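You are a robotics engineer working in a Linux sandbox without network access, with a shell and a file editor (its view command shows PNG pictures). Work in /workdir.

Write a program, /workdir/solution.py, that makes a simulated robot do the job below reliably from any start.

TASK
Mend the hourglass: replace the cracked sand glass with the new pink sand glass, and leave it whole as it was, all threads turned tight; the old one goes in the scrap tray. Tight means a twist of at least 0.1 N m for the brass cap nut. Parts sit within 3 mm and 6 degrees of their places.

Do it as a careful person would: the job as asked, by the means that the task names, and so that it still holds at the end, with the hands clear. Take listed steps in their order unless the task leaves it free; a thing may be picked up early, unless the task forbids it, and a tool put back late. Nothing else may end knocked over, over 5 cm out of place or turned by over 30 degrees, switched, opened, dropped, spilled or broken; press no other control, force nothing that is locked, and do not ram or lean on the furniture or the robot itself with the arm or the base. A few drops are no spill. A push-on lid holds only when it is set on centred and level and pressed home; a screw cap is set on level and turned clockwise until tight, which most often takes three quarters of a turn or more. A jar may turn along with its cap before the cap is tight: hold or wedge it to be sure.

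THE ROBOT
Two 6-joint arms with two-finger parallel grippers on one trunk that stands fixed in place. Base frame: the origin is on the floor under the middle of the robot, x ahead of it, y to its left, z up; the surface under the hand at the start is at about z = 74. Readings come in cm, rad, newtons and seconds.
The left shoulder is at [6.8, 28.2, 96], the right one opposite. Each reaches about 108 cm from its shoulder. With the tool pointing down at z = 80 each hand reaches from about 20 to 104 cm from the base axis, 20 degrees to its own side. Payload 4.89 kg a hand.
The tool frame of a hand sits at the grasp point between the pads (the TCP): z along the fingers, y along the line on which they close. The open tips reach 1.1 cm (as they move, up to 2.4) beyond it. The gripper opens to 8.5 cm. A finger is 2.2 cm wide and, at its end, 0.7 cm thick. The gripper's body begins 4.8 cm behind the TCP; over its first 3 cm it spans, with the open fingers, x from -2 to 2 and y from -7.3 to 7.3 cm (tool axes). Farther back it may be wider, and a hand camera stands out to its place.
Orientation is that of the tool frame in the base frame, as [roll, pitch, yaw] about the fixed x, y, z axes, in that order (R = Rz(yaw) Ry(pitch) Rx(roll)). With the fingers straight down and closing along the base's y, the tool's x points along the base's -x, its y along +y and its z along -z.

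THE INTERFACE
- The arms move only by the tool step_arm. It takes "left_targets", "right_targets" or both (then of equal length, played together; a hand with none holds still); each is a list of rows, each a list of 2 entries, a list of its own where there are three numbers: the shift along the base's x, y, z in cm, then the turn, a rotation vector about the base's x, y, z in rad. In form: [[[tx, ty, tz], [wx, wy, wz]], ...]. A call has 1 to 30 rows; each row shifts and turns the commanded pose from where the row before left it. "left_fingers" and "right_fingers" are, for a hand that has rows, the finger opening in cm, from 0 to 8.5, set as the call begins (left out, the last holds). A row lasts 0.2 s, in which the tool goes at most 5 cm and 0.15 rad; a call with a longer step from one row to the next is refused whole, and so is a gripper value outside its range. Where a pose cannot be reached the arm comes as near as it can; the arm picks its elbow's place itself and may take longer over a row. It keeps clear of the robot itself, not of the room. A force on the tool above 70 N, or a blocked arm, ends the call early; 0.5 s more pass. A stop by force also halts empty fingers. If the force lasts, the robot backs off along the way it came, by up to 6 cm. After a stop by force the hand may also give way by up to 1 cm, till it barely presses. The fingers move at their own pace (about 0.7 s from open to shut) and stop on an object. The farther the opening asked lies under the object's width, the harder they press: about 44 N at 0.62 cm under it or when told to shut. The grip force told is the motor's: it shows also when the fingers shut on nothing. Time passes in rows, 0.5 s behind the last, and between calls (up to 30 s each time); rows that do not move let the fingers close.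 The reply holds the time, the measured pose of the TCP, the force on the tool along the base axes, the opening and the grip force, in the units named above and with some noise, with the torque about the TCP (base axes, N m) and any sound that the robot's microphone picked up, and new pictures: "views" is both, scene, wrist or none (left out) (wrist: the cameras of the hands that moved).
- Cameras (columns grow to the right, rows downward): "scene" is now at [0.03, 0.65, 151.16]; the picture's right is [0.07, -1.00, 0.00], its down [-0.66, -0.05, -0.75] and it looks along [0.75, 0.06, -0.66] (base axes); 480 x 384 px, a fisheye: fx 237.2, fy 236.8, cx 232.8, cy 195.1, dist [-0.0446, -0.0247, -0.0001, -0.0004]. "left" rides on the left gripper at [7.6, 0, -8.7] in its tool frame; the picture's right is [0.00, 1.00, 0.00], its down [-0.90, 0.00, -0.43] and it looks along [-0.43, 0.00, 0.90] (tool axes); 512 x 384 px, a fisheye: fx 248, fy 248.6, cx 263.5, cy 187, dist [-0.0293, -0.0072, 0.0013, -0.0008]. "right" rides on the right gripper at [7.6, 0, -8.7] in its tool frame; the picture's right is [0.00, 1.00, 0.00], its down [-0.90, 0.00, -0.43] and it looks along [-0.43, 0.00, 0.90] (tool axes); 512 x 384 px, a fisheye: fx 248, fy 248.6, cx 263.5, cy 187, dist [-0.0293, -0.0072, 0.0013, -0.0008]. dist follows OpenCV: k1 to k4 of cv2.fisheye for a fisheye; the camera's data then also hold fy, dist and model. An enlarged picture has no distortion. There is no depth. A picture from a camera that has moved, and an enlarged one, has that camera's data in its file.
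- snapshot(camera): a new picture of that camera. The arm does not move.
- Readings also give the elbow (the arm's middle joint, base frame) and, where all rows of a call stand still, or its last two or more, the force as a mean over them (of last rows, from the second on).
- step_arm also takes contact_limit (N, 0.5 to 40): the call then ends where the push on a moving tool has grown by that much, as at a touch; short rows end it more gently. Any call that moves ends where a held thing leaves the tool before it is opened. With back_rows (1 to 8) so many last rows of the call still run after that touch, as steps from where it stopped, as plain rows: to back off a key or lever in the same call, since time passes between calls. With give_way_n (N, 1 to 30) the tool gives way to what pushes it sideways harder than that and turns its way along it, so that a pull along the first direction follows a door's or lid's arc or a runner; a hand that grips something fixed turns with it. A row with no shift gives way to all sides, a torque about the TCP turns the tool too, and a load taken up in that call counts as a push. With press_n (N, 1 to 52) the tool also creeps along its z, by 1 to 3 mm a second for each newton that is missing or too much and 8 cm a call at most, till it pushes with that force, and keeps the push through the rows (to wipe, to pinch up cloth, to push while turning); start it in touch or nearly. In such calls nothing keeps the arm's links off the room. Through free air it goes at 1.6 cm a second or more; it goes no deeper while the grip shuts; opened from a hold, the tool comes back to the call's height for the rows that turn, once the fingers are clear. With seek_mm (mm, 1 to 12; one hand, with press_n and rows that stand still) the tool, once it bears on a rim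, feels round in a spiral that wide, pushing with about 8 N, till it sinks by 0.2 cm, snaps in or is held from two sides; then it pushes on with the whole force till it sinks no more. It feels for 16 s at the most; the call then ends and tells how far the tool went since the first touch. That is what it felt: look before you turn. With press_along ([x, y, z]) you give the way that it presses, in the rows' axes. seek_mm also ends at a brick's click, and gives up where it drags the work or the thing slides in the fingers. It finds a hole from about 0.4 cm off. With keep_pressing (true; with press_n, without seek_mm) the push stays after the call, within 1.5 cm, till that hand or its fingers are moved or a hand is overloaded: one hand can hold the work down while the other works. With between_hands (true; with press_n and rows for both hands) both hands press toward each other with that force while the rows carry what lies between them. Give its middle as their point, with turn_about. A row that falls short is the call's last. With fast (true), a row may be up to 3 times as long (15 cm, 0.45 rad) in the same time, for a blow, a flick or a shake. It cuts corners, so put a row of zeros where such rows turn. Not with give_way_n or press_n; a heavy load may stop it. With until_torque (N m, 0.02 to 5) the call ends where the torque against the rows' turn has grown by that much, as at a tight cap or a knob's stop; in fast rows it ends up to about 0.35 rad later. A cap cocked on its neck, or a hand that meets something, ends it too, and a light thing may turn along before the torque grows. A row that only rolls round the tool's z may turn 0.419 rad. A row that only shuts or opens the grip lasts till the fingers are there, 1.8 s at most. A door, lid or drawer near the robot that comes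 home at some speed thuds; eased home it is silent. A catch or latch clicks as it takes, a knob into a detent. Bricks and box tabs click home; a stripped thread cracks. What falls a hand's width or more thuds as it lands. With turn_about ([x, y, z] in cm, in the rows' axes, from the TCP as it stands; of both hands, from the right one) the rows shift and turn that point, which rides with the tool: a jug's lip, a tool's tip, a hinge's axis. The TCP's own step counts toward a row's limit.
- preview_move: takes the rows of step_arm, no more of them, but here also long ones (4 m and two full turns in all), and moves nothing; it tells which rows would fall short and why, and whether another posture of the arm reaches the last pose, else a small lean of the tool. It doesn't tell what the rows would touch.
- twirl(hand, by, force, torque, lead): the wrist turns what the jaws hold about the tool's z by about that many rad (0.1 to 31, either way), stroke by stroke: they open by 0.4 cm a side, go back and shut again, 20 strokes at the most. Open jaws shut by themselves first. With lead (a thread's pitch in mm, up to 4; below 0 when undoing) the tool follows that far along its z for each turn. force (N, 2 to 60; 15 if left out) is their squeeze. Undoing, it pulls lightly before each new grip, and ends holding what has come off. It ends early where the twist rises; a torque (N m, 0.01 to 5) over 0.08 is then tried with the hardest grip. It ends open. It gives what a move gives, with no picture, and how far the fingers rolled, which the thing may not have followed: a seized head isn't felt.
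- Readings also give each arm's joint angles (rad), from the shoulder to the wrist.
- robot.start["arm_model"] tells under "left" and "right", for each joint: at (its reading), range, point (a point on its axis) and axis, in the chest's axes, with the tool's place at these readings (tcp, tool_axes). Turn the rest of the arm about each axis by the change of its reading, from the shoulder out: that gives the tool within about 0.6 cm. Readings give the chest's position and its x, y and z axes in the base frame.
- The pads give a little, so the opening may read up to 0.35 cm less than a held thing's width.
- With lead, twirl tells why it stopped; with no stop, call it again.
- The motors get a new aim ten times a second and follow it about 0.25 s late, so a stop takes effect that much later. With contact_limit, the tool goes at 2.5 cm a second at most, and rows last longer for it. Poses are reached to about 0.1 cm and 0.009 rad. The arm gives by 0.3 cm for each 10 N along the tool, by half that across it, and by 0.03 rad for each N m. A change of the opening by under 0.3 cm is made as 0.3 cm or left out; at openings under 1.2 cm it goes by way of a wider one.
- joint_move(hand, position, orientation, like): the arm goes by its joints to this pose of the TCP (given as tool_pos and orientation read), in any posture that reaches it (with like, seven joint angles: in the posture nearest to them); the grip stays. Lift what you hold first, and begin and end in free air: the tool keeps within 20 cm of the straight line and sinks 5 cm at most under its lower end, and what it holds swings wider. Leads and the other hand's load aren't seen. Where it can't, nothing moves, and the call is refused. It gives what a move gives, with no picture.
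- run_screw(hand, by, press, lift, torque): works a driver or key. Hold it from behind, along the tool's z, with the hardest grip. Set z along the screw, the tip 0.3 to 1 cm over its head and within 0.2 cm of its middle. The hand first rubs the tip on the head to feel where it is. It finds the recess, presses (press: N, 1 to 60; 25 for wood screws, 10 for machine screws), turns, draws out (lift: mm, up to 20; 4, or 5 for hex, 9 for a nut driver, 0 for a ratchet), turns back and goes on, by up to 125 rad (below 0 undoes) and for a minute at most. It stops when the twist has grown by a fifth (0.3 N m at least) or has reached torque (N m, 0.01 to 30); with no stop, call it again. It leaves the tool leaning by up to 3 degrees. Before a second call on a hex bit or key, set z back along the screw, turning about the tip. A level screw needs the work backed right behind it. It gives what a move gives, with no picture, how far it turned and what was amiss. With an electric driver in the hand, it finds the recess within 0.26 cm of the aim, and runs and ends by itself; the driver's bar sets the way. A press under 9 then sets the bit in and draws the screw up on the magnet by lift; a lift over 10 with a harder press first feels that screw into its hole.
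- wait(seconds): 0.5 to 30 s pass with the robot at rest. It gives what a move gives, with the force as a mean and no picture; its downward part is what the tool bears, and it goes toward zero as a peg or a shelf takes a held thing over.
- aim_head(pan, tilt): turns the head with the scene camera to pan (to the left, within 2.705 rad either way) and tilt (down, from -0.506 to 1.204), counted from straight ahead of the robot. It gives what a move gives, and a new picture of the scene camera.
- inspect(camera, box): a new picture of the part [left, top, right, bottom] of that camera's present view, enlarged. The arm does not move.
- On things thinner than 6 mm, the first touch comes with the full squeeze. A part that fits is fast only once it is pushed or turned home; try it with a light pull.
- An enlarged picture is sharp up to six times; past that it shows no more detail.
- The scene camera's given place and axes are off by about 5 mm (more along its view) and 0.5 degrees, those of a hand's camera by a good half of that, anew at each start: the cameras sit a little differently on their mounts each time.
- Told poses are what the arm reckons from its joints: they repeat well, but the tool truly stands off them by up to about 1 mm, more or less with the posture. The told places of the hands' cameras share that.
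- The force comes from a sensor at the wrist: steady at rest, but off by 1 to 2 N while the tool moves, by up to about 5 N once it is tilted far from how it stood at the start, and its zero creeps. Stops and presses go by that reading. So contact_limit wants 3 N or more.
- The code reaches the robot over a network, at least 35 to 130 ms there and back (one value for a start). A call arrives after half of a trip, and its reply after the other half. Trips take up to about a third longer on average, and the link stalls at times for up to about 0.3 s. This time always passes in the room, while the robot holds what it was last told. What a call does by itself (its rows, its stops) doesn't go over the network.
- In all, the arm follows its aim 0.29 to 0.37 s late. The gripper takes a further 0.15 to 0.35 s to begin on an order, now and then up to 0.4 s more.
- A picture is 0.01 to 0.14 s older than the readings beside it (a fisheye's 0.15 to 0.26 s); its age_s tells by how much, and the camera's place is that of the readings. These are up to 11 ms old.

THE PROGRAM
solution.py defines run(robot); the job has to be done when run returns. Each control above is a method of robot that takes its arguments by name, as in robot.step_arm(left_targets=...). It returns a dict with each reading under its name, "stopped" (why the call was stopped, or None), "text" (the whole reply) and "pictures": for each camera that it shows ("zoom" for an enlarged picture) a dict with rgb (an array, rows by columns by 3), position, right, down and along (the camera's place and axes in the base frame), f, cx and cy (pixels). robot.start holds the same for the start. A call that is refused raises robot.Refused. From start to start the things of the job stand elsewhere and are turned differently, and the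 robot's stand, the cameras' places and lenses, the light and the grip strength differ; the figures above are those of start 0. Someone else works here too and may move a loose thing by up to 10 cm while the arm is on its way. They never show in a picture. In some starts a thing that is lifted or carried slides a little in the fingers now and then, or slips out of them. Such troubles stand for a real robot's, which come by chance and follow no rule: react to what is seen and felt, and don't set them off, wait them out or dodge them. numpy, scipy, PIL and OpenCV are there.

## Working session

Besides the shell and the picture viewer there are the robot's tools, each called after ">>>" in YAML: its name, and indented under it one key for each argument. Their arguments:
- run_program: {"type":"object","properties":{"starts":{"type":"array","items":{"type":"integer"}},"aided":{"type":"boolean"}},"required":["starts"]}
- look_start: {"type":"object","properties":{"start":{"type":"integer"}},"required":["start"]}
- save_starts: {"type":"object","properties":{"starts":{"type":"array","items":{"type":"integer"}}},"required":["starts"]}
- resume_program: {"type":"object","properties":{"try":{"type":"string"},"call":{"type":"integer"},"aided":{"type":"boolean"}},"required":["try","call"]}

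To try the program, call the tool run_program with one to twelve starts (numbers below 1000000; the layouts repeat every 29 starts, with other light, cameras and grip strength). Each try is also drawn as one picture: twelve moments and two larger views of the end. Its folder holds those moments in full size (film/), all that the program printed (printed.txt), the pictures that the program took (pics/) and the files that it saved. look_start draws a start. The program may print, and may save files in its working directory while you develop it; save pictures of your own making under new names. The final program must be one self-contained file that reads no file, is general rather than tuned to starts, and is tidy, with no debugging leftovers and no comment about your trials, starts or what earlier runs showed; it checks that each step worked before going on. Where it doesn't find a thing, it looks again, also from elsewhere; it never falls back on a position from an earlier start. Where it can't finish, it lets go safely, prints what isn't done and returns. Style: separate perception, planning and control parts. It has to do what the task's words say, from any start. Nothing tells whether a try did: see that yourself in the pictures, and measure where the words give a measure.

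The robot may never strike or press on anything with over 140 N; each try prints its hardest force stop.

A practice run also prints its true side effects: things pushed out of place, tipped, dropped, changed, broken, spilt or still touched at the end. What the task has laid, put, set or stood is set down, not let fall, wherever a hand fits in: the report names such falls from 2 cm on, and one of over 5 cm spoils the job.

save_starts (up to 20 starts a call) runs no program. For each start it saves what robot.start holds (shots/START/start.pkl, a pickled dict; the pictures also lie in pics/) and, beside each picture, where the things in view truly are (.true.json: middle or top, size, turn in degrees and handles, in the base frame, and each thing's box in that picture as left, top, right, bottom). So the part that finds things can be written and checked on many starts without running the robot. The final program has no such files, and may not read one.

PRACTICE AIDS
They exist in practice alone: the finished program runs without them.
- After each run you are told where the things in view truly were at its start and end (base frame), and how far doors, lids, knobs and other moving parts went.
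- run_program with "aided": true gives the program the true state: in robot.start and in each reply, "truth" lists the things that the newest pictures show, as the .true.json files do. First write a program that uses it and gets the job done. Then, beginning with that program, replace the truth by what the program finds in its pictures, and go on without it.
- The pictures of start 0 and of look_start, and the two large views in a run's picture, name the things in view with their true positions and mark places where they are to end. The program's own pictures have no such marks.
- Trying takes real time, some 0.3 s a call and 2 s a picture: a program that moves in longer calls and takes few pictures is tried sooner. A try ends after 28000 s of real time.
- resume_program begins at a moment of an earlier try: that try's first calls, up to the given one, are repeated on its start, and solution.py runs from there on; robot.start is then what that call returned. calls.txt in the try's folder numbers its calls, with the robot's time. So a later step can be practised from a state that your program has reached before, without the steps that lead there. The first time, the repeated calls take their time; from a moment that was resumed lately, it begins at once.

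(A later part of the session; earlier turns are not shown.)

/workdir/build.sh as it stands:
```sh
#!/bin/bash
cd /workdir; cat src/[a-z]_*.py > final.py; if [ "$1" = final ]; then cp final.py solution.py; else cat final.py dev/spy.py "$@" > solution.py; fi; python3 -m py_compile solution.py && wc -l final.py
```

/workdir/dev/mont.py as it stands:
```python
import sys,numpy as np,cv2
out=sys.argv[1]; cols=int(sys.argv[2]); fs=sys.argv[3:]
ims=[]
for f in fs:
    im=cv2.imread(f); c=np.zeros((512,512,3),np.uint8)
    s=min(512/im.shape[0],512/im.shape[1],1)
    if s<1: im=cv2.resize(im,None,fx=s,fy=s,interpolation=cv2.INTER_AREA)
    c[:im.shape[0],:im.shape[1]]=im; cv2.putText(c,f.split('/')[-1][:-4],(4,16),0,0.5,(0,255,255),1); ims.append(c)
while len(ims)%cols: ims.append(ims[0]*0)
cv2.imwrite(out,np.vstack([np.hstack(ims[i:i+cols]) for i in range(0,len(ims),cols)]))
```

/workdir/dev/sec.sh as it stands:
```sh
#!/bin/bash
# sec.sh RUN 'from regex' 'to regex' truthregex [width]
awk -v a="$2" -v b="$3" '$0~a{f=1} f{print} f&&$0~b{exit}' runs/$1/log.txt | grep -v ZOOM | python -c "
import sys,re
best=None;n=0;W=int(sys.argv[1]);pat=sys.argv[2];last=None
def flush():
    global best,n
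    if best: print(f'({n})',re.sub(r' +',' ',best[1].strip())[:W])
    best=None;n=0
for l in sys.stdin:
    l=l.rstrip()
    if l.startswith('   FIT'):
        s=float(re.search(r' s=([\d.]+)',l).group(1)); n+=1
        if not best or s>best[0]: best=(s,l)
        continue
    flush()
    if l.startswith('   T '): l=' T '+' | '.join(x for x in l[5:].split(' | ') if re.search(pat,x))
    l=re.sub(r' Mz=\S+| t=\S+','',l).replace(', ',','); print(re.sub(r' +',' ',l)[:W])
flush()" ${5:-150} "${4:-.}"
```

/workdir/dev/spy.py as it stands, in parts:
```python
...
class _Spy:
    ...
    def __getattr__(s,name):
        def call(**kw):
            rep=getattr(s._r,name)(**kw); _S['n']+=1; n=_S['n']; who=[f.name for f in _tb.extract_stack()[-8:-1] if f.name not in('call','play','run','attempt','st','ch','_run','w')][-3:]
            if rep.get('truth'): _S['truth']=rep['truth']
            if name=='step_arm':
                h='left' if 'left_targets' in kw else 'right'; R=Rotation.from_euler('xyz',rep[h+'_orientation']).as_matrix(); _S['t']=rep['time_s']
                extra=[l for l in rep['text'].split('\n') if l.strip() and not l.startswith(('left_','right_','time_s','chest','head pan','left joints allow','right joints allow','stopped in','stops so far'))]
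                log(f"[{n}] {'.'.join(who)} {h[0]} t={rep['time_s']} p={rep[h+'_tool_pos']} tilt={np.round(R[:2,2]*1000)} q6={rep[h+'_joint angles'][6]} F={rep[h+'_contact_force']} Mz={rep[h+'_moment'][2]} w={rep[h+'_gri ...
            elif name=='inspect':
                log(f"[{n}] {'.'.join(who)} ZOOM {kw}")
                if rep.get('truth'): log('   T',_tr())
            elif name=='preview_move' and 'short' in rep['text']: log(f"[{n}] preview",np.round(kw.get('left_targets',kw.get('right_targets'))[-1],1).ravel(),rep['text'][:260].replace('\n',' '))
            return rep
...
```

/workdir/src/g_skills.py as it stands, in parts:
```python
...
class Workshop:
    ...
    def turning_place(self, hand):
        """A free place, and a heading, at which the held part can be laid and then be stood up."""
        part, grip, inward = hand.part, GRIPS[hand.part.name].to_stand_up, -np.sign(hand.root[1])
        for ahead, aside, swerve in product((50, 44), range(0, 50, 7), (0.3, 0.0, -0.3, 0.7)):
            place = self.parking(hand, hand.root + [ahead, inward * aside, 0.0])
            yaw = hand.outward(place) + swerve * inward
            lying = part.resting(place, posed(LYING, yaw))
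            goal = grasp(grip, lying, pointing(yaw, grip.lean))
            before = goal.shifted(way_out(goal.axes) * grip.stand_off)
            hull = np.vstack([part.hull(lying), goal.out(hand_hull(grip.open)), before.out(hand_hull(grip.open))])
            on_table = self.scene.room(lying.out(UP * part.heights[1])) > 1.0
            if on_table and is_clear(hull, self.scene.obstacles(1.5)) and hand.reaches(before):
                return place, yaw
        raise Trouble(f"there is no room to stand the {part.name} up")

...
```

```bash
cd /workdir && sed -i 's/(0.3, 0.0, -0.3, 0.7))/(0.3, 0.0, -0.3, 0.7, -0.7))/' src/g_skills.py && sed -i "s/rep\['text'\]\[:260\]/rep['text'][:90]/" dev/spy.py && python dev/res.py 025_start12 11 dev/sc4.py
```

```text
1814 final.py
screw nut 1 tight call 470
```

>>> resume_program:
  try: "025_start12"
  call: 470
  aided: true

```text
start 12: the program ran to its end; ended at 1261 s after 286 calls; force stops 0; side effects: none; picture: runs/040_start12/film.png
truly, at the start (base frame, cm): hourglass frame middle [82.5, -1.7, 83.2], turned -88.0 degrees; pink sand glass middle [87.9, 11.6, 81.2], turned -88.0 degrees; hourglass end plate middle [82.5, -1.7, 90.7], turned -88.0 degrees; brass cap nut middle [87.2, -1.5, 91.9], turned -88.0 degrees; brass cap nut middle [80.0, 2.3, 91.9], turned -88.0 degrees; brass cap nut middle [80.3, -5.8, 91.9], turned -88.0 degrees; cracked sand glass middle [82.5, -1.7, 83.0], turned -88.0 degrees; scrap tray top [86.3, -21.5, 75.1], turned -88.0 degrees
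truly, at the end (base frame, cm): hourglass frame middle [63.3, -0.3, 82.5], turned -70.0 degrees; pink sand glass middle [63.3, -0.3, 82.3], turned -107.0 degrees; hourglass end plate middle [63.2, -0.3, 90.0], turned -70.0 degrees; brass cap nut middle [67.1, 31.5, 75.0], turned -152.0 degrees; brass cap nut middle [65.6, 25.0, 75.0], turned -159.0 degrees; brass cap nut middle [67.6, 18.5, 75.0], turned -143.0 degrees; cracked sand glass middle [84.7, -22.4, 81.6], turned -135.0 degrees; scrap tray top [86.3, -21.5, 75.1], turned -88.0 degrees; blue work board middle [85.5, -1.5, 74.3], turned -88.0 degrees; scrap tray middle [86.3, -21.5, 76.2], turned -88.0 degrees
4.1 [([63.9, -6.0, 89.3], 79, -105.0)]
True True [([63.3, -0.2, 90.0], 0, -70.0)]
4.5 [([64.0, -21.4, 75.7], 180, 80.0)]
True True [([63.2, -0.3, 90.0], 0, -70.0)]
```

```bash
cd /workdir && ./build.sh
```

```text
1814 final.py
```

>>> run_program:
  starts: [101,102,103,104,106,107]

```text
start 101: the program ran to its end; ended at 1569 s after 888 calls; force stops 0; side effects: none; picture: runs/041_start101/film.png
truly, at the start (base frame, cm): hourglass frame middle [82.5, 9.9, 83.2], turned -87.0 degrees; pink sand glass middle [87.9, 23.2, 81.2], turned -87.0 degrees; hourglass end plate middle [82.5, 9.9, 90.7], turned -87.0 degrees; brass cap nut middle [87.2, 10.1, 91.9], turned -87.0 degrees; brass cap nut middle [80.0, 13.9, 91.9], turned -87.0 degrees; brass cap nut middle [80.3, 5.7, 91.9], turned -87.0 degrees; cracked sand glass middle [82.5, 9.9, 83.0], turned -87.0 degrees; scrap tray top [86.4, -9.9, 75.1], turned -87.0 degrees
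truly, at the end (base frame, cm): hourglass frame middle [82.5, 9.9, 83.2], turned -87.0 degrees; pink sand glass middle [82.4, 9.9, 83.0], turned -131.0 degrees; hourglass end plate middle [82.5, 10.0, 90.7], turned -87.0 degrees; brass cap nut middle [87.2, 10.1, 91.9], turned 167.0 degrees; brass cap nut middle [79.9, 13.8, 91.9], turned 167.0 degrees; brass cap nut middle [80.4, 5.7, 91.9], turned 168.0 degrees; cracked sand glass middle [84.9, -10.6, 81.6], turned -129.0 degrees; scrap tray top [86.4, -9.9, 75.1], turned -87.0 degrees
Trouble in 'take nut 2 off': the nut is not between the fingers.
The hourglass is mended.

start 102: the program ran to its end; ended at 1512 s after 892 calls; force stops 0; side effects: none; picture: runs/041_start102/film.png
truly, at the start (base frame, cm): hourglass frame middle [82.2, 5.9, 83.2], turned -90.0 degrees; pink sand glass middle [88.2, 18.9, 81.2], turned -90.0 degrees; hourglass end plate middle [82.2, 5.9, 90.7], turned -90.0 degrees; brass cap nut middle [86.9, 5.9, 91.9], turned -90.0 degrees; brass cap nut middle [79.9, 9.9, 91.9], turned -90.0 degrees; brass cap nut middle [79.9, 1.8, 91.9], turned -90.0 degrees; cracked sand glass middle [82.2, 5.9, 83.0], turned -90.0 degrees; scrap tray top [85.2, -14.1, 75.1], turned -90.0 degrees
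truly, at the end (base frame, cm): hourglass frame middle [82.4, 5.9, 83.2], turned -90.0 degrees; pink sand glass middle [82.5, 6.0, 83.0], turned -134.0 degrees; hourglass end plate middle [82.4, 5.9, 90.7], turned -90.0 degrees; brass cap nut middle [87.1, 5.9, 91.9], turned 157.0 degrees; brass cap nut middle [80.1, 10.0, 91.9], turned 114.0 degrees; brass cap nut middle [80.1, 1.9, 91.9], turned 166.0 degrees; cracked sand glass middle [83.8, -14.8, 81.6], turned -131.0 degrees; scrap tray top [85.2, -14.1, 75.1], turned -90.0 degrees
The hourglass is mended.

start 103: the program ran to its end; ended at 1403 s after 844 calls; force stops 0; side effects: none; picture: runs/041_start103/film.png
truly, at the start (base frame, cm): hourglass frame middle [81.7, 11.1, 83.2], turned -89.0 degrees; pink sand glass middle [87.5, 24.1, 81.2], turned -89.0 degrees; hourglass end plate middle [81.7, 11.1, 90.7], turned -89.0 degrees; brass cap nut middle [86.4, 11.1, 91.9], turned -89.0 degrees; brass cap nut middle [79.3, 15.1, 91.9], turned -89.0 degrees; cracked sand glass middle [81.7, 11.1, 83.0], turned -89.0 degrees; scrap tray top [84.9, -8.9, 75.1], turned -89.0 degrees
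truly, at the end (base frame, cm): hourglass frame middle [81.7, 11.0, 83.2], turned -89.0 degrees; pink sand glass middle [81.8, 11.0, 83.0], turned -136.0 degrees; hourglass end plate middle [81.7, 11.0, 90.7], turned -89.0 degrees; brass cap nut middle [86.4, 11.1, 91.9], turned 156.0 degrees; brass cap nut middle [79.3, 15.1, 91.9], turned 160.0 degrees; brass cap nut middle [79.4, 6.9, 91.9], turned 170.0 degrees; cracked sand glass middle [83.4, -9.5, 81.6], turned -127.0 degrees; scrap tray top [84.9, -8.9, 75.1], turned -89.0 degrees
The hourglass is mended.

start 104: the program ran to its end; ended at 1469 s after 869 calls; force stops 0; side effects: none; picture: runs/041_start104/film.png
truly, at the start (base frame, cm): hourglass frame middle [85.9, 9.6, 83.2], turned -91.0 degrees; pink sand glass middle [92.0, 22.6, 81.2], turned -91.0 degrees; hourglass end plate middle [85.9, 9.6, 90.7], turned -91.0 degrees; brass cap nut middle [83.6, 13.7, 91.9], turned -91.0 degrees; brass cap nut middle [83.5, 5.6, 91.9], turned -91.0 degrees; cracked sand glass middle [85.9, 9.6, 83.0], turned -91.0 degrees; scrap tray top [88.7, -10.4, 75.1], turned -91.0 degrees
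truly, at the end (base frame, cm): hourglass frame middle [85.8, 9.5, 83.2], turned -91.0 degrees; pink sand glass middle [85.8, 9.6, 83.0], turned -138.0 degrees; hourglass end plate middle [85.8, 9.7, 90.7], turned -91.0 degrees; brass cap nut middle [90.5, 9.5, 91.9], turned 166.0 degrees; brass cap nut middle [83.5, 13.6, 91.9], turned 159.0 degrees; brass cap nut middle [83.4, 5.5, 91.9], turned 166.0 degrees; cracked sand glass middle [87.1, -11.1, 81.6], turned -129.0 degrees; scrap tray top [88.7, -10.4, 75.1], turned -91.0 degrees
The hourglass is mended.

start 106: the program ran to its end; ended at 2040 s after 1235 calls; force stops 0; side effects: none; picture: runs/041_start106/film.png
truly, at the start (base frame, cm): hourglass frame middle [82.3, 5.9, 83.2], turned -94.0 degrees; pink sand glass middle [89.1, 18.5, 81.2], turned -94.0 degrees; hourglass end plate middle [82.3, 5.9, 90.7], turned -94.0 degrees; brass cap nut middle [87.0, 5.6, 91.9], turned -94.0 degrees; brass cap nut middle [80.2, 10.1, 91.9], turned -94.0 degrees; cracked sand glass middle [82.3, 5.9, 83.0], turned -94.0 degrees; scrap tray top [84.0, -14.3, 75.1], turned -94.0 degrees
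truly, at the end (base frame, cm): hourglass frame middle [82.5, 5.8, 83.2], turned -93.0 degrees; pink sand glass middle [82.5, 5.8, 83.0], turned -140.0 degrees; hourglass end plate middle [82.5, 5.8, 90.7], turned -93.0 degrees; brass cap nut middle [87.2, 5.6, 91.9], turned 105.0 degrees; brass cap nut middle [80.4, 10.0, 91.9], turned 120.0 degrees; brass cap nut middle [80.0, 1.9, 91.9], turned -166.0 degrees; cracked sand glass middle [82.6, -14.8, 81.6], turned -129.0 degrees; scrap tray top [84.0, -14.3, 75.1], turned -94.0 degrees
Trouble in 'screw nut 3 tight': the cap nut has left the fingers.
The hourglass is mended.

start 107: the program ran to its end; ended at 836 s after 451 calls; force stops 0; side effects: none; picture: runs/041_start107/film.png
truly, at the start (base frame, cm): hourglass frame middle [80.5, 6.0, 83.2], turned -90.0 degrees; pink sand glass middle [86.5, 19.0, 81.2], turned -90.0 degrees; hourglass end plate middle [80.5, 6.0, 90.7], turned -90.0 degrees; brass cap nut middle [85.2, 6.0, 91.9], turned -90.0 degrees; brass cap nut middle [78.2, 10.0, 91.9], turned -90.0 degrees; cracked sand glass middle [80.5, 6.0, 83.0], turned -90.0 degrees; scrap tray top [83.5, -14.0, 75.1], turned -90.0 degrees
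truly, at the end (base frame, cm): hourglass frame middle [61.1, 6.1, 82.5], turned -73.0 degrees; pink sand glass middle [61.1, 6.2, 82.3], turned -117.0 degrees; hourglass end plate middle [62.1, -13.0, 75.7], turned -83.0 degrees; brass cap nut middle [64.5, 37.4, 75.0], turned -150.0 degrees; brass cap nut middle [65.9, 30.9, 75.0], turned -155.0 degrees; brass cap nut middle [61.9, 25.4, 75.0], turned -156.0 degrees; cracked sand glass middle [82.0, -14.5, 81.6], turned -129.0 degrees; scrap tray top [83.5, -14.0, 75.1], turned -90.0 degrees
Trouble in 'put the end plate on': the end plate has left the fingers.
Trouble in 'put the end plate on': the right hand cannot get at the end plate.
Not done: put the end plate on, screw nut 1 tight, screw nut 2 tight, screw nut 3 tight, put the hourglass back, clear the hands.
```

```bash
cd /workdir && dev/sec.sh 041_start107 'STEP put the end plate on' 'cannot get' plate 200| cut -c1-200 | awk '!(/preview/ && s++>5)' | head -70; for r in runs/041_*; do echo $r $(grep TWIST $r/log.txt | awk '{printf "%s%s ",$2,substr($3,1,1)}'); done
```

```text
== STEP put the end plate on 765.3
[428] travel.cross.go l p=[45.96,38.01,110.02] tilt=[ 2. -4.] q6=-0.241 F=[-1.2,-0.2,-0.2] w=8.5 g=0.1
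[430] travel.cross.go r p=[61.05,-13.41,98.98] tilt=[-0. -4.] q6=-0.216 F=[-0.7,0.1,-0.5] w=3.63 g=0.0
[431] find.travel.go r p=[61.08,-13.4,89.08] tilt=[ 3. -0.] q6=-0.216 F=[-0.4,0.0,-0.9] w=3.63 g=0.0
[432] find.travel.go r p=[61.05,-13.37,84.05] tilt=[ 3. -0.] q6=-0.215 F=[0.0,0.0,-0.4] w=3.63 g=0.0
(1) FIT plate [ 61.06 -13.41 75.94] yaw 4.0 tilt 0.0 d=[ 0.01 -0.01 0. ] s=0.63 err= w=3.63 hole0:0.57 hole1:0.64 hole2:0.59 knob:0.63 plate:0.66
[436] pick_up.take.go r p=[61.06,-13.45,83.01] tilt=[-6. 1.] q6=-0.218 F=[-0.1,-0.1,-0.8] w=3.63 g=0.1
[437] pick_up.take.go r p=[61.02,-13.43,78.46] tilt=[ 1. -1.] q6=-0.216 F=[-0.2,0.1,-0.6] w=3.63 g=0.1
[438] take.close_on.set_fingers r p=[61.01,-13.43,78.46] tilt=[ 1. -1.] q6=-0.216 F=[0.0,0.3,-0.6] w=2.07 g=22.3
[439] pick_up.rise.go r p=[60.99,-13.45,80.08] tilt=[ 1. -1.] q6=-0.216 F=[-0.5,0.3,-1.9] w=2.07 g=21.9
(2) FIT plate [ 61.03 -13.41 77.57] yaw 4.1 tilt 0.4 d=[-0.01 0.02 0.01] s=0.58 err= w=2.07 hole1:0.60 hole2:0.55 knob:0.41 plate:0.67
 HOLD end plate shift [0.03 0.03 0. ] turn [-0.18 0.44 -0.15] at [-0.02 0.03 1.72]
[442] travel.cross.go r p=[60.99,-13.47,90.71] tilt=[ 3. -0.] q6=-0.216 F=[-0.1,-0.1,-1.0] w=1.44 g=0.1 STOP stopped in row 6 (right hand): the held thing left the tool; the commanded pose is now the 
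TB check_grip < play < go < cross < travel < find < insert < put_plate_on < st
PRINT Trouble in 'put the end plate on': the end plate has left the fingers.
[443] free_fingers.set_fingers r p=[60.99,-13.47,90.72] tilt=[ 3. -0.] q6=-0.216 F=[0.0,-0.3,-1.2] w=3.63 g=0.1
== STEP put the end plate on 792.5
[444] travel.cross.go r p=[60.97,-13.47,99.02] tilt=[ 3. -0.] q6=-0.216 F=[0.0,-0.2,-0.9] w=3.63 g=0.0
[445] travel.cross.go r p=[58.25,6.34,99.77] tilt=[ 3. -2.] q6=0.56 F=[0.0,0.2,-1.0] w=8.5 g=0.0
(96) FIT plate [55.99 9.19 89.5 ] yaw 168.3 tilt 75.8 d=[ 0.03 -0.53 0.16] s=0.18 err= w=8.5 knob:0.11 plate:0.21
[448] travel.cross.go r p=[52.95,-17.61,110.04] tilt=[-3. 0.] q6=-0.257 F=[0.2,0.4,-0.9] w=8.5 g=0.0
(24) FIT plate [60.16 4.03 80.02] yaw -0.1 tilt 90.0 d=[0.05 0.01 0. ] s=0.74 err= w=8.5 plate:0.74
TB choice < <lambda> < find < pick_up < fetch < take_out < put_plate_on < st
PRINT Trouble in 'put the end plate on': the right hand cannot get at the end plate.
runs/041_start101 0.08T 0.22F 0.2F 0.18T 0.08T 0.22F 0.2T 0.08T 0.22T
runs/041_start102 0.08T 0.22T 0.08T 0.22F 0.2F 0.18F 0.17F 0.16T 0.08T 0.22T
runs/041_start103 0.08T 0.22T 0.08T 0.22T 0.08T 0.22T
runs/041_start104 0.08T 0.22F 0.2T 0.08T 0.22T 0.08T 0.22T
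runs/041_start106 0.08F 0.08T 0.22F 0.2F 0.18F 0.17F 0.16F 0.15F 0.15F 0.14F 0.14F 0.08T 0.22F 0.2F 0.18F 0.17F 0.16F 0.15F 0.15T 0.08F 0.08T 0.22T 0.08F 0.08T 0.22F 0.2F 0.18T
runs/041_start107
```

View /workdir/runs/041_start107/film.png

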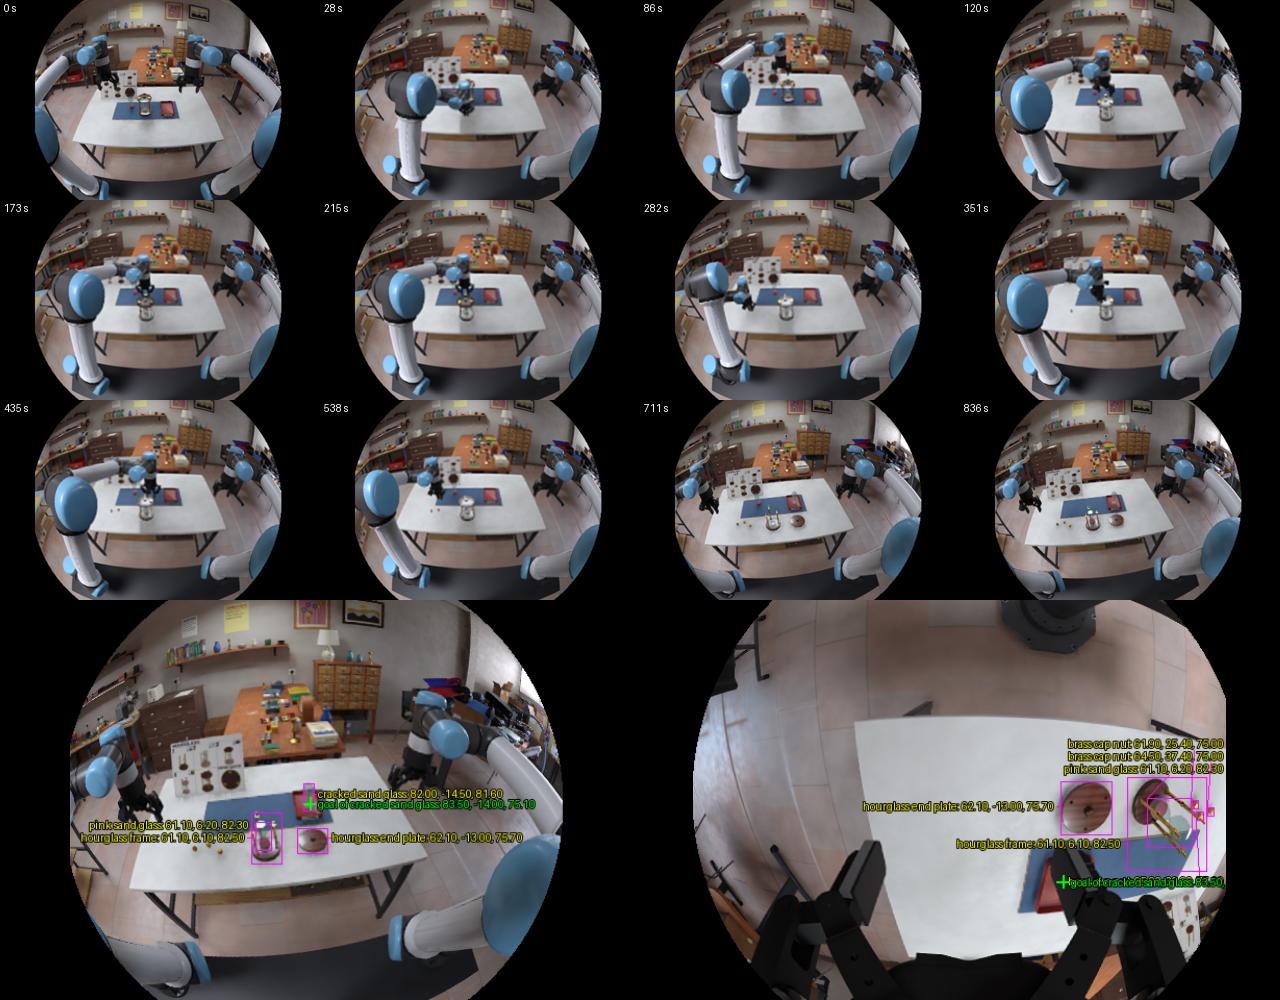

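```bash
cd /workdir && awk '/STEP screw nut 1/{f=1} /STEP screw nut 2/{f=0} f' runs/041_start106/log.txt | grep "twist_to.swing\|TWIST\|stroke.swing" | sed -E 's/tilt=\[[^]]*\]//; s/STOP.*\): /STOP /' | cut -c1-175 | head -60; for r in runs/041_*; do echo $r $(grep "twist_to.close_on" $r/log.txt | head -1 | grep -o "g=.*"); done
```

```text
[499] start_nut.stroke.swing l t=854.3 p=[68.43, 6.88, 93.48]  q6=-2.8 F=[3.2, -1.2, 1.3] Mz=0.02 w=2.01 g=6.6  
[508] put_nut_on.stroke.swing l t=870.1 p=[68.53, 6.89, 93.42]  q6=-2.801 F=[3.0, -1.1, 3.0] Mz=0.05 w=2.09 g=6.3  
[514] put_nut_on.stroke.swing l t=882.5 p=[68.57, 6.78, 93.22]  q6=-2.8 F=[3.1, -1.2, 1.5] Mz=0.02 w=2.05 g=6.1  
[521] put_nut_on.stroke.swing l t=894.4 p=[68.54, 6.72, 93.24]  q6=0.674 F=[-0.6, -0.8, -0.2] Mz=0.0 w=2.05 g=6.2 STOP the torque grew by the amount asked; the commanded pose 
[535] tt.twist_to.swing l t=914.7 p=[68.45, 6.66, 93.4]  q6=0.955 F=[-1.8, -0.1, 5.4] Mz=0.02 w=2.09 g=21.5  
   TWIST 0.08 False
[542] put_nut_on.stroke.swing l t=927.7 p=[68.62, 6.62, 93.15]  q6=-2.81 F=[3.0, -0.7, 2.3] Mz=0.04 w=2.09 g=8.0  
[548] put_nut_on.stroke.swing l t=940.8 p=[68.58, 6.63, 93.03]  q6=-2.806 F=[0.0, -0.2, 2.5] Mz=0.02 w=2.09 g=8.3  
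[556] put_nut_on.stroke.swing l t=954.2 p=[68.51, 6.55, 93.05]  q6=-2.81 F=[2.3, -0.6, -0.1] Mz=0.03 w=2.09 g=8.0  
[563] put_nut_on.stroke.swing l t=972.6 p=[68.59, 6.45, 92.92]  q6=-1.614 F=[0.5, -0.5, -0.3] Mz=0.05 w=2.05 g=8.5  
[564] put_nut_on.stroke.swing l t=975.4 p=[68.55, 6.43, 92.93]  q6=-2.796 F=[-0.5, -0.4, -0.4] Mz=0.07 w=2.09 g=8.2  
[571] put_nut_on.stroke.swing l t=985.1 p=[68.53, 6.36, 92.92]  q6=2.653 F=[1.1, -0.7, -0.3] Mz=0.0 w=2.01 g=6.9 STOP the torque grew by the amount asked; the commanded pose i
[584] tt.twist_to.swing l t=1004.2 p=[68.58, 6.19, 92.89]  q6=1.201 F=[-0.6, -1.1, -0.1] Mz=-0.03 w=2.05 g=22.1 STOP the torque grew by the amount asked; the commanded pose is
[585] tt.twist_to.swing l t=1005.2 p=[68.58, 6.19, 92.89]  q6=1.178 F=[-0.6, -0.9, -0.2] Mz=0.09 w=2.05 g=22.1  
   TWIST 0.08 True
[597] tt.twist_to.swing l t=1024.7 p=[68.59, 6.22, 92.83]  q6=0.941 F=[-1.5, -0.6, 3.8] Mz=0.18 w=2.05 g=22.0  
   TWIST 0.22 False
[612] tt.twist_to.swing l t=1047.2 p=[68.58, 6.18, 92.82]  q6=0.946 F=[-1.1, -0.1, 2.9] Mz=0.14 w=2.01 g=22.0  
   TWIST 0.2 False
[627] tt.twist_to.swing l t=1071.8 p=[68.58, 6.15, 92.77]  q6=0.948 F=[-0.2, -0.2, 2.1] Mz=0.11 w=2.01 g=22.1  
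   TWIST 0.18 False
[640] tt.twist_to.swing l t=1094.9 p=[68.55, 6.11, 92.77]  q6=0.951 F=[-1.2, -0.2, 2.6] Mz=0.14 w=2.05 g=22.2  
   TWIST 0.17 False
[654] tt.twist_to.swing l t=1118.4 p=[68.68, 6.15, 92.82]  q6=0.942 F=[-1.2, -0.2, 2.4] Mz=0.12 w=2.05 g=22.0  
   TWIST 0.16 False
[667] tt.twist_to.swing l t=1138.3 p=[68.69, 6.11, 92.77]  q6=0.942 F=[-1.1, 0.4, 2.7] Mz=0.07 w=2.05 g=22.1  
   TWIST 0.15 False
[682] tt.twist_to.swing l t=1162.8 p=[68.69, 6.1, 92.78]  q6=0.941 F=[-2.1, 0.2, 2.5] Mz=0.11 w=2.05 g=21.6  
   TWIST 0.15 False
[695] tt.twist_to.swing l t=1185.4 p=[68.75, 6.06, 92.77]  q6=0.939 F=[-0.7, 1.9, 2.9] Mz=0.07 w=2.05 g=21.8  
   TWIST 0.14 False
[708] tt.twist_to.swing l t=1208.1 p=[68.75, 6.06, 92.75]  q6=0.935 F=[-0.9, 0.7, 2.3] Mz=0.11 w=2.05 g=21.6  
   TWIST 0.14 False
[715] put_nut_on.stroke.swing l t=1216.5 p=[68.83, 6.03, 92.84]  q6=2.632 F=[0.2, -0.5, -0.4] Mz=-0.03 w=2.09 g=8.6 STOP the torque grew by the amount asked; the commanded pos
[728] tt.twist_to.swing l t=1230.5 p=[68.82, 5.84, 93.06]  q6=1.492 F=[0.5, -0.5, 0.2] Mz=-0.05 w=2.09 g=21.6 STOP the torque grew by the amount asked; the commanded pose is n
[729] tt.twist_to.swing l t=1231.5 p=[68.82, 5.84, 93.06]  q6=1.475 F=[0.3, 0.0, 0.0] Mz=0.15 w=2.09 g=21.2  
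   TWIST 0.08 True
[743] tt.twist_to.swing l t=1251.8 p=[68.85, 5.9, 92.78]  q6=0.916 F=[-0.8, 2.4, 3.0] Mz=0.07 w=2.05 g=21.8  
   TWIST 0.22 False
[756] tt.twist_to.swing l t=1273.1 p=[68.87, 5.91, 92.75]  q6=0.939 F=[-0.2, -0.1, 2.7] Mz=0.06 w=2.09 g=21.6  
   TWIST 0.2 False
[770] tt.twist_to.swing l t=1294.1 p=[68.83, 5.87, 92.78]  q6=0.939 F=[-2.8, 0.7, 2.8] Mz=0.06 w=2.09 g=22.0  
   TWIST 0.18 False
[783] tt.twist_to.swing l t=1317.6 p=[68.86, 5.87, 92.76]  q6=0.949 F=[-0.3, -0.6, 2.7] Mz=0.08 w=2.09 g=21.9  
   TWIST 0.17 False
[798] tt.twist_to.swing l t=1340.8 p=[68.83, 5.85, 92.81]  q6=0.941 F=[-0.7, 1.7, 2.5] Mz=0.06 w=2.09 g=22.1  
   TWIST 0.16 False
[812] tt.twist_to.swing l t=1364.9 p=[68.89, 5.9, 92.75]  q6=0.941 F=[-0.7, 0.3, 2.2] Mz=0.06 w=2.09 g=21.8  
   TWIST 0.15 False
[825] tt.twist_to.swing l t=1379.2 p=[68.9, 5.77, 93.06]  q6=1.468 F=[-0.7, -0.3, 0.2] Mz=-0.02 w=2.09 g=22.1 STOP the torque grew by the amount asked; the commanded pose is n
[826] tt.twist_to.swing l t=1380.1 p=[68.9, 5.77, 93.06]  q6=1.447 F=[-0.6, 0.5, -0.2] Mz=0.2 w=2.09 g=21.5  
   TWIST 0.15 True
runs/041_start101 g=20.7
runs/041_start102 g=33.8
runs/041_start103 g=36.8
runs/041_start104 g=28.2
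runs/041_start106 g=22.0
runs/041_start107
```

```bash
cd /workdir && dev/sec.sh 041_start101 'STEP take nut 2 off' 'Trouble' nut 200| cut -c1-170 | tail -22;  dev/sec.sh 041_start106 'STEP screw nut 3' 'TWIST' nut 200| cut -c1-170 | head -50
```

```text
== STEP take nut 2 off 283.8
[144] travel.cross.go l p=[67.96,37.4,99.02] tilt=[-5. 4.] q6=-0.208 F=[-1.5,0.8,-0.7] w=3.18 g=0.1
[145] travel.cross.go l p=[62.31,14.33,98.92] tilt=[-5. -2.] q6=0.237 F=[-0.4,0.9,-0.1] w=3.18 g=0.1
[146] find.travel.go l p=[62.25,14.27,96.97] tilt=[ 4. -4.] q6=0.237 F=[-0.2,1.0,-0.3] w=3.18 g=0.0
(10) FIT nut [62. 13.71 90.18] yaw 7.2 tilt 0.1 d=[ 0.01 0. -0.01] s=0.68 err= w=3.18 nut:0.68
 NUTHEIGHT -0.005114335458017649
[150] take_nut_off.come_onto_nut.wind l p=[62.25,14.27,96.97] tilt=[ 2. -3.] q6=0.344 F=[-0.9,0.9,0.6] w=3.18 g=0.0
[151] take_nut_off.come_onto_nut.go l p=[61.97,13.72,92.98] tilt=[ 2. -3.] q6=0.353 F=[-0.2,0.2,1.3] w=3.18 g=0.0
[154] take_nut_off.unscrew.wind l p=[62.01,13.75,92.9] tilt=[-2. -2.] q6=-2.796 F=[-0.1,0.7,-0.1] w=3.18 g=0.1
(10) FIT nut [62.03 13.7 90.19] yaw 7.2 tilt 0.0 d=[-0. -0. -0.] s=0.53 err= w=3.18 nut:0.53
TB regrip < unscrew < take_nut_off < st
PRINT Trouble in 'take nut 2 off': the nut is not between the fingers.
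== STEP screw nut 3 tight 1597.2
[961] travel.cross.go l p=[62.14,11.2,98.96] tilt=[2. 1.] q6=0.297 F=[-0.2,-0.4,-0.1] w=3.15 g=0.0
[962] travel.cross.go l p=[70.01,25.02,98.98] tilt=[-0. -1.] q6=-0.209 F=[-0.4,-0.5,-0.3] w=3.15 g=0.0
[963] find.travel.go l p=[70.02,24.95,86.25] tilt=[-0. -2.] q6=-0.201 F=[-0.4,-0.6,0.0] w=3.15 g=0.1
[964] find.travel.go l p=[70.03,24.96,81.2] tilt=[-2. -1.] q6=-0.201 F=[-0.3,-0.2,-0.3] w=3.15 g=0.0
(1) FIT nut [70. 24.99 73.95] yaw -151.3 tilt 0.0 d=[-0.02 0.01 0. ] s=0.67 err= w=3.15 nut:0.67
[968] pick_up.take.go l p=[70.03,24.96,81.2] tilt=[-2. -1.] q6=-0.209 F=[-0.1,0.0,0.2] w=3.15 g=0.0
[969] pick_up.take.go l p=[69.96,24.98,76.68] tilt=[-2. 5.] q6=-0.197 F=[-0.6,-0.7,-0.4] w=3.15 g=0.1
[970] take.close_on.set_fingers l p=[69.96,24.98,76.68] tilt=[-2. 5.] q6=-0.197 F=[-0.6,-0.6,0.0] w=2.09 g=7.2
[971] pick_up.rise.go l p=[69.95,24.97,78.26] tilt=[-2. 5.] q6=-0.197 F=[0.0,-0.6,-0.7] w=2.09 g=7.7
(2) FIT nut [69.97 24.85 75.53] yaw -151.3 tilt 0.2 d=[-0.01 -0.13 -0. ] s=0.69 err= w=2.09 nut:0.69
 HOLD cap nut shift [ 0.01 -0.13 0.03] turn [ 0.22 -0.11 0.04] at [-0.03 -0.12 1.59]
[974] travel.cross.go l p=[69.95,25.0,88.17] tilt=[4. 7.] q6=-0.197 F=[-0.2,-0.6,-0.4] w=1.67 g=0.0 STOP stopped in row 6 (left hand): the held thing left the tool; the c
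TB check_grip < play < go < cross < travel < find < insert < start_nut < put_nut_on < st
PRINT Trouble in 'screw nut 3 tight': the cap nut has left the fingers.
[975] free_fingers.set_fingers l p=[69.95,25.0,88.18] tilt=[4. 7.] q6=-0.197 F=[-0.2,-0.5,-0.3] w=3.57 g=0.1
== STEP screw nut 3 tight 1623.2
[976] travel.cross.go l p=[69.92,25.01,98.99] tilt=[6. 6.] q6=-0.197 F=[-0.1,-0.5,-0.9] w=3.57 g=0.2
[977] travel.cross.go l p=[60.96,3.06,98.91] tilt=[2. 2.] q6=0.415 F=[0.0,-0.3,0.0] w=3.15 g=0.1
[978] find.travel.go l p=[61.04,3.13,96.83] tilt=[-5. -1.] q6=0.419 F=[-0.3,0.1,0.0] w=3.15 g=0.0
(4) FIT base [63.91 6.79 73.96] yaw -7.9 tilt 0.0 d=[ 0.02 -0.03 0.01] s=0.54 err= w=3.15 base:0.52 nut0:0.53 nut1:0.58 plate:0.52 post1:0.08 post2:0.48 stud2:0.58
 NUTHEIGHT None
[982] travel.cross.go l p=[60.99,3.14,98.94] tilt=[-5. -1.] q6=0.417 F=[-0.4,0.0,-0.4] w=3.15 g=0.0
[983] travel.cross.go l p=[61.31,27.26,109.97] tilt=[ 0. -7.] q6=-0.243 F=[-0.2,-0.2,-0.2] w=8.51 g=0.0
(8) FIT nut [67.08 21.85 75.95] yaw 28.7 tilt 180.0 d=[ 0.02 -0.04 0. ] s=0.79 err= w=8.51 nut:0.79
[987] travel.cross.go l p=[66.28,22.11,98.97] tilt=[ 545. -174.] q6=-0.22 F=[-0.2,0.7,-0.4] w=3.19 g=0.1
[988] find.travel.go l p=[66.28,22.08,86.25] tilt=[ 545. -180.] q6=-0.23 F=[-0.4,1.0,-0.1] w=3.19 g=0.0
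[989] find.travel.go l p=[66.29,22.16,81.19] tilt=[ 544. -182.] q6=-0.223 F=[-0.3,0.9,-0.8] w=3.19 g=0.1
(6) FIT nut [67.02 21.89 75.95] yaw -151.3 tilt 180.0 d=[ 0.02 -0.02 -0. ] s=0.59 err= w=3.19 nut:0.59
[993] pick_up.take.go l p=[66.19,22.17,81.19] tilt=[ 544. -182.] q6=-0.223 F=[-0.3,0.6,-0.4] w=3.19 g=0.0
[994] pick_up.take.go l p=[66.17,22.18,76.74] tilt=[ 543. -174.] q6=-0.225 F=[-0.1,1.0,-0.6] w=3.19 g=0.0
[995] take.close_on.set_fingers l p=[66.17,22.18,76.74] tilt=[ 543. -174.] q6=-0.225 F=[-0.3,0.9,-0.5] w=2.05 g=6.4
[996] pick_up.rise.go l p=[66.16,22.16,78.25] tilt=[ 543. -174.] q6=-0.225 F=[-0.6,0.6,-1.9] w=2.05 g=6.4
(2) FIT nut [66.96 21.81 77.48] yaw -151.3 tilt 178.0 d=[-0.05 -0.06 0.02] s=0.69 err= w=2.05 nut:0.69
 HOLD cap nut shift [ 0.01 -0.09 0.04] turn [-0.04 -1.94 0.04] at [-0.01 -0.11 1.58]
[1000] travel.cross.go l p=[66.19,22.17,81.09] tilt=[ 543. -174.] q6=-0.225 F=[-0.3,0.8,-1.5] w=2.05 g=6.2
[1001] travel.cross.go l p=[57.94,36.75,81.1] tilt=[-775. 320.] q6=-0.229 F=[-2.4,-2.4,2.3] w=2.05 g=6.2
[1002] set_down.travel.go l p=[57.92,36.83,76.99] tilt=[-777. 321.] q6=-0.229 F=[-2.8,-1.8,2.0] w=2.05 g=6.5
(2) FIT nut [57.14 37.03 76.05] yaw -113.8 tilt 91.4 d=[ 0.05 -0.03 -0.08] s=0.69 err= w=2.05 nut:0.69
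 HOLD cap nut shift [-0.04 -0. 0.06] turn [-0.03 -1.4 0.02] at [-0.05 -0.11 1.64]
[1005] turn_over.set_down.go l p=[57.96,36.83,76.69] tilt=[-786. 327.] q6=-0.216 F=[-2.6,-1.5,1.9] w=2.05 g=6.9
[1006] set_down.lower.go l p=[57.97,36.82,76.15] tilt=[-786. 327.] q6=-0.216 F=[-2.8,-1.8,3.1] w=2.05 g=6.6 STOP stopped in row 7 (left hand): the force on the tool chang
[1007] set_down.lower.go l p=[57.97,36.82,76.15] tilt=[-786. 327.] q6=-0.216 F=[-2.7,-1.7,3.6] w=2.05 g=6.0 STOP stopped in row 3 (left hand): the force on the tool chang
[1008] set_down.let_go.set_fingers l p=[57.97,36.82,76.15] tilt=[-786. 327.] q6=-0.216 F=[-2.5,-1.7,2.7] w=3.19 g=0.0
[1009] set_down.let_go.go l p=[61.54,35.33,78.48] tilt=[-784. 329.] q6=-0.204 F=[-3.0,-1.8,2.5] w=3.19 g=0.0
(1) FIT nut [57.04 36.99 75. ] yaw -112.7 tilt 90.0 d=[-0.06 -0.08 -0. ] s=0.52 err= w=3.19 nut:0.52
[1013] travel.cross.go l p=[61.45,35.37,98.99] tilt=[-784. 329.] q6=-0.206 F=[-2.8,-2.0,2.7] w=3.19 g=0.1
[1014] travel.cross.go l p=[56.0,37.45,98.93] tilt=[-10. 5.] q6=-0.567 F=[-0.1,-0.6,0.0] w=3.19 g=0.1
[1015] find.travel.go l p=[55.96,37.46,86.08] tilt=[-3. -6.] q6=-0.581 F=[0.0,-0.5,-0.1] w=3.19 g=0.0
[1016] find.travel.go l p=[55.99,37.48,81.09] tilt=[ 3. -2.] q6=-0.579 F=[-0.3,-0.7,0.3] w=3.19 g=0.1
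```

```bash
cd /workdir && awk '/^\[151\]/{f=1} /Trouble/{if(f)exit} f' runs/041_start101/log.txt | cut -c1-190; ls runs/041_start101/pics | sed -n '40,52p' | tr '\n' ' '; grep -n "inspect" runs/041_start101/calls.txt | awk '$1>0' | sed -n '20,28p'
```

```text
[151] take_nut_off.come_onto_nut.go l t=307.0 p=[61.97, 13.72, 92.98] tilt=[ 2. -3.] q6=0.353 F=[-0.2, 0.2, 1.3] Mz=0.02 w=3.18 g=0.0  
[153] view_round.look.enlarge ZOOM {'camera': 'left', 'box': [216, 188, 306, 278]}
[154] take_nut_off.unscrew.wind l t=310.6 p=[62.01, 13.75, 92.9] tilt=[-2. -2.] q6=-2.796 F=[-0.1, 0.7, -0.1] Mz=0.02 w=3.18 g=0.1  
[156] view_round.look.enlarge ZOOM {'camera': 'left', 'box': [218, 189, 308, 279]}
   FIT nut [62.03 13.7  90.19] yaw 7.2 tilt 0.0 d=[-0. -0. -0.] s=0.53 err= w=3.18 nut:0.53
   FIT nut [62.03 13.7  90.19] yaw 7.2 tilt 0.0 d=[-0.08 -0.   -0.  ] s=0.53 err= w=3.18 nut:0.53
   FIT nut [62.03 13.7  90.19] yaw 7.2 tilt 0.0 d=[ 0.08  0.02 -0.  ] s=0.53 err= w=3.18 nut:0.53
   FIT nut [62.01 13.74 90.21] yaw 7.2 tilt 0.0 d=[0.02 0.01 0.02] s=0.32 err= w=3.18 nut:0.32
   FIT nut [62.01 13.74 90.21] yaw 7.2 tilt 0.0 d=[0.1  0.01 0.02] s=0.32 err= w=3.18 nut:0.32
   FIT nut [62.01 13.74 90.21] yaw 7.2 tilt 0.0 d=[-0.07  0.01  0.02] s=0.33 err= w=3.18 nut:0.33
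[157] view_round.look.enlarge ZOOM {'camera': 'left', 'box': [217, 188, 307, 278]}
   FIT nut [62.   13.73 90.21] yaw 7.2 tilt 0.0 d=[0.01 0.03 0.02] s=0.30 err= w=3.18 nut:0.30
   FIT nut [62.   13.73 90.21] yaw 7.2 tilt 0.0 d=[0.01 0.01 0.02] s=0.30 err= w=3.18 nut:0.30
   FIT nut [62.   13.73 90.21] yaw 7.2 tilt 0.0 d=[0.09 0.01 0.02] s=0.30 err= w=3.18 nut:0.30
   FIT nut [62.   13.73 90.21] yaw 7.2 tilt 0.0 d=[-0.07  0.01  0.02] s=0.30 err= w=3.18 nut:0.30
TB regrip < unscrew < take_nut_off < st
086_zoom.png 087_zoom.json 087_zoom.png 091_zoom.json 091_zoom.png 095_zoom.json 095_zoom.png 096_zoom.json 096_zoom.png 105_zoom.json 105_zoom.png 113_zoom.json 113_zoom.png 80:80 176.0 s inspect
88:88 190.6 s inspect
95:95 202.8 s inspect
102:102 214.8 s inspect
109:109 227.6 s inspect
116:116 239.9 s inspect
123:123 251.9 s inspect
132:132 266.6 s inspect
137:137 277.2 s inspect
```

```bash
cd /workdir && cat runs/041_start101/calls.txt | sed -n '150,166p' | tr '\n' ';'; ls runs/041_start101/pics/*.png | xargs -n1 basename | awk -F_ '$1>95 && $1<200' | tr '\n' ' '; grep -h "FIT nut" runs/041_start101/log.txt | grep -o " s=[0-9.]*" | sort | uniq -c | awk '{printf "%s:%s ",$2,$1}'
```

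```text
150 304.4 s step_arm;151 307.0 s step_arm;152 308.1 s wait;153 308.2 s inspect;154 310.6 s step_arm;155 311.7 s wait;156 311.9 s inspect;157 312.6 s inspect;158 314.4 s step_arm;159 315.3 s step_arm;160 320.5 s step_arm;161 321.6 s wait;162 321.6 s inspect;163 321.9 s inspect;164 323.0 s step_arm;165 325.5 s step_arm;166 326.6 s wait;096_zoom.png 105_zoom.png 113_zoom.png 121_zoom.png 129_zoom.png 137_zoom.png 145_zoom.png 155_zoom.png 161_zoom.png 167_zoom.png 173_zoom.png 174_zoom.png 179_zoom.png 182_zoom.png 183_zoom.png 188_zoom.png 189_zoom.png 194_zoom.png 197_zoom.png 198_zoom.png s=0.15:1 s=0.16:3 s=0.18:2 s=0.30:4 s=0.32:5 s=0.33:1 s=0.36:1 s=0.39:1 s=0.40:8 s=0.41:1 s=0.42:2 s=0.43:3 s=0.44:1 s=0.45:1 s=0.47:10 s=0.48:3 s=0.50:5 s=0.51:5 s=0.52:6 s=0.53:8 s=0.54:8 s=0.55:2 s=0.56:5 s=0.57:4 s=0.58:1 s=0.59:2 s=0.60:4 s=0.61:4 s=0.63:3 s=0.65:2 s=0.66:2 s=0.68:4 s=0.70:1 s=0.71:2 s=0.72:6 s=0.73:4 s=0.74:4 s=0.75:3 s=0.77:2 
```

```bash
cd /workdir/runs/041_start101/pics && python ../../../dev/mont.py /workdir/tmp/m.png 3 173_zoom.png 174_zoom.png 179_zoom.png 182_zoom.png 183_zoom.png 197_zoom.png; for k in 173 174 179 182 183; do cut -c1-50 ${k}_zoom.json; echo; done
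```

```text
{"position": [54.55, 14.41, 105.57], "right": [0.0

{"position": [54.55, 14.41, 105.57], "right": [0.0

{"position": [54.37, 13.05, 101.58], "right": [-0.

{"position": [69.58, 14.55, 101.54], "right": [0.0

{"position": [69.58, 14.55, 101.54], "right": [0.0
```

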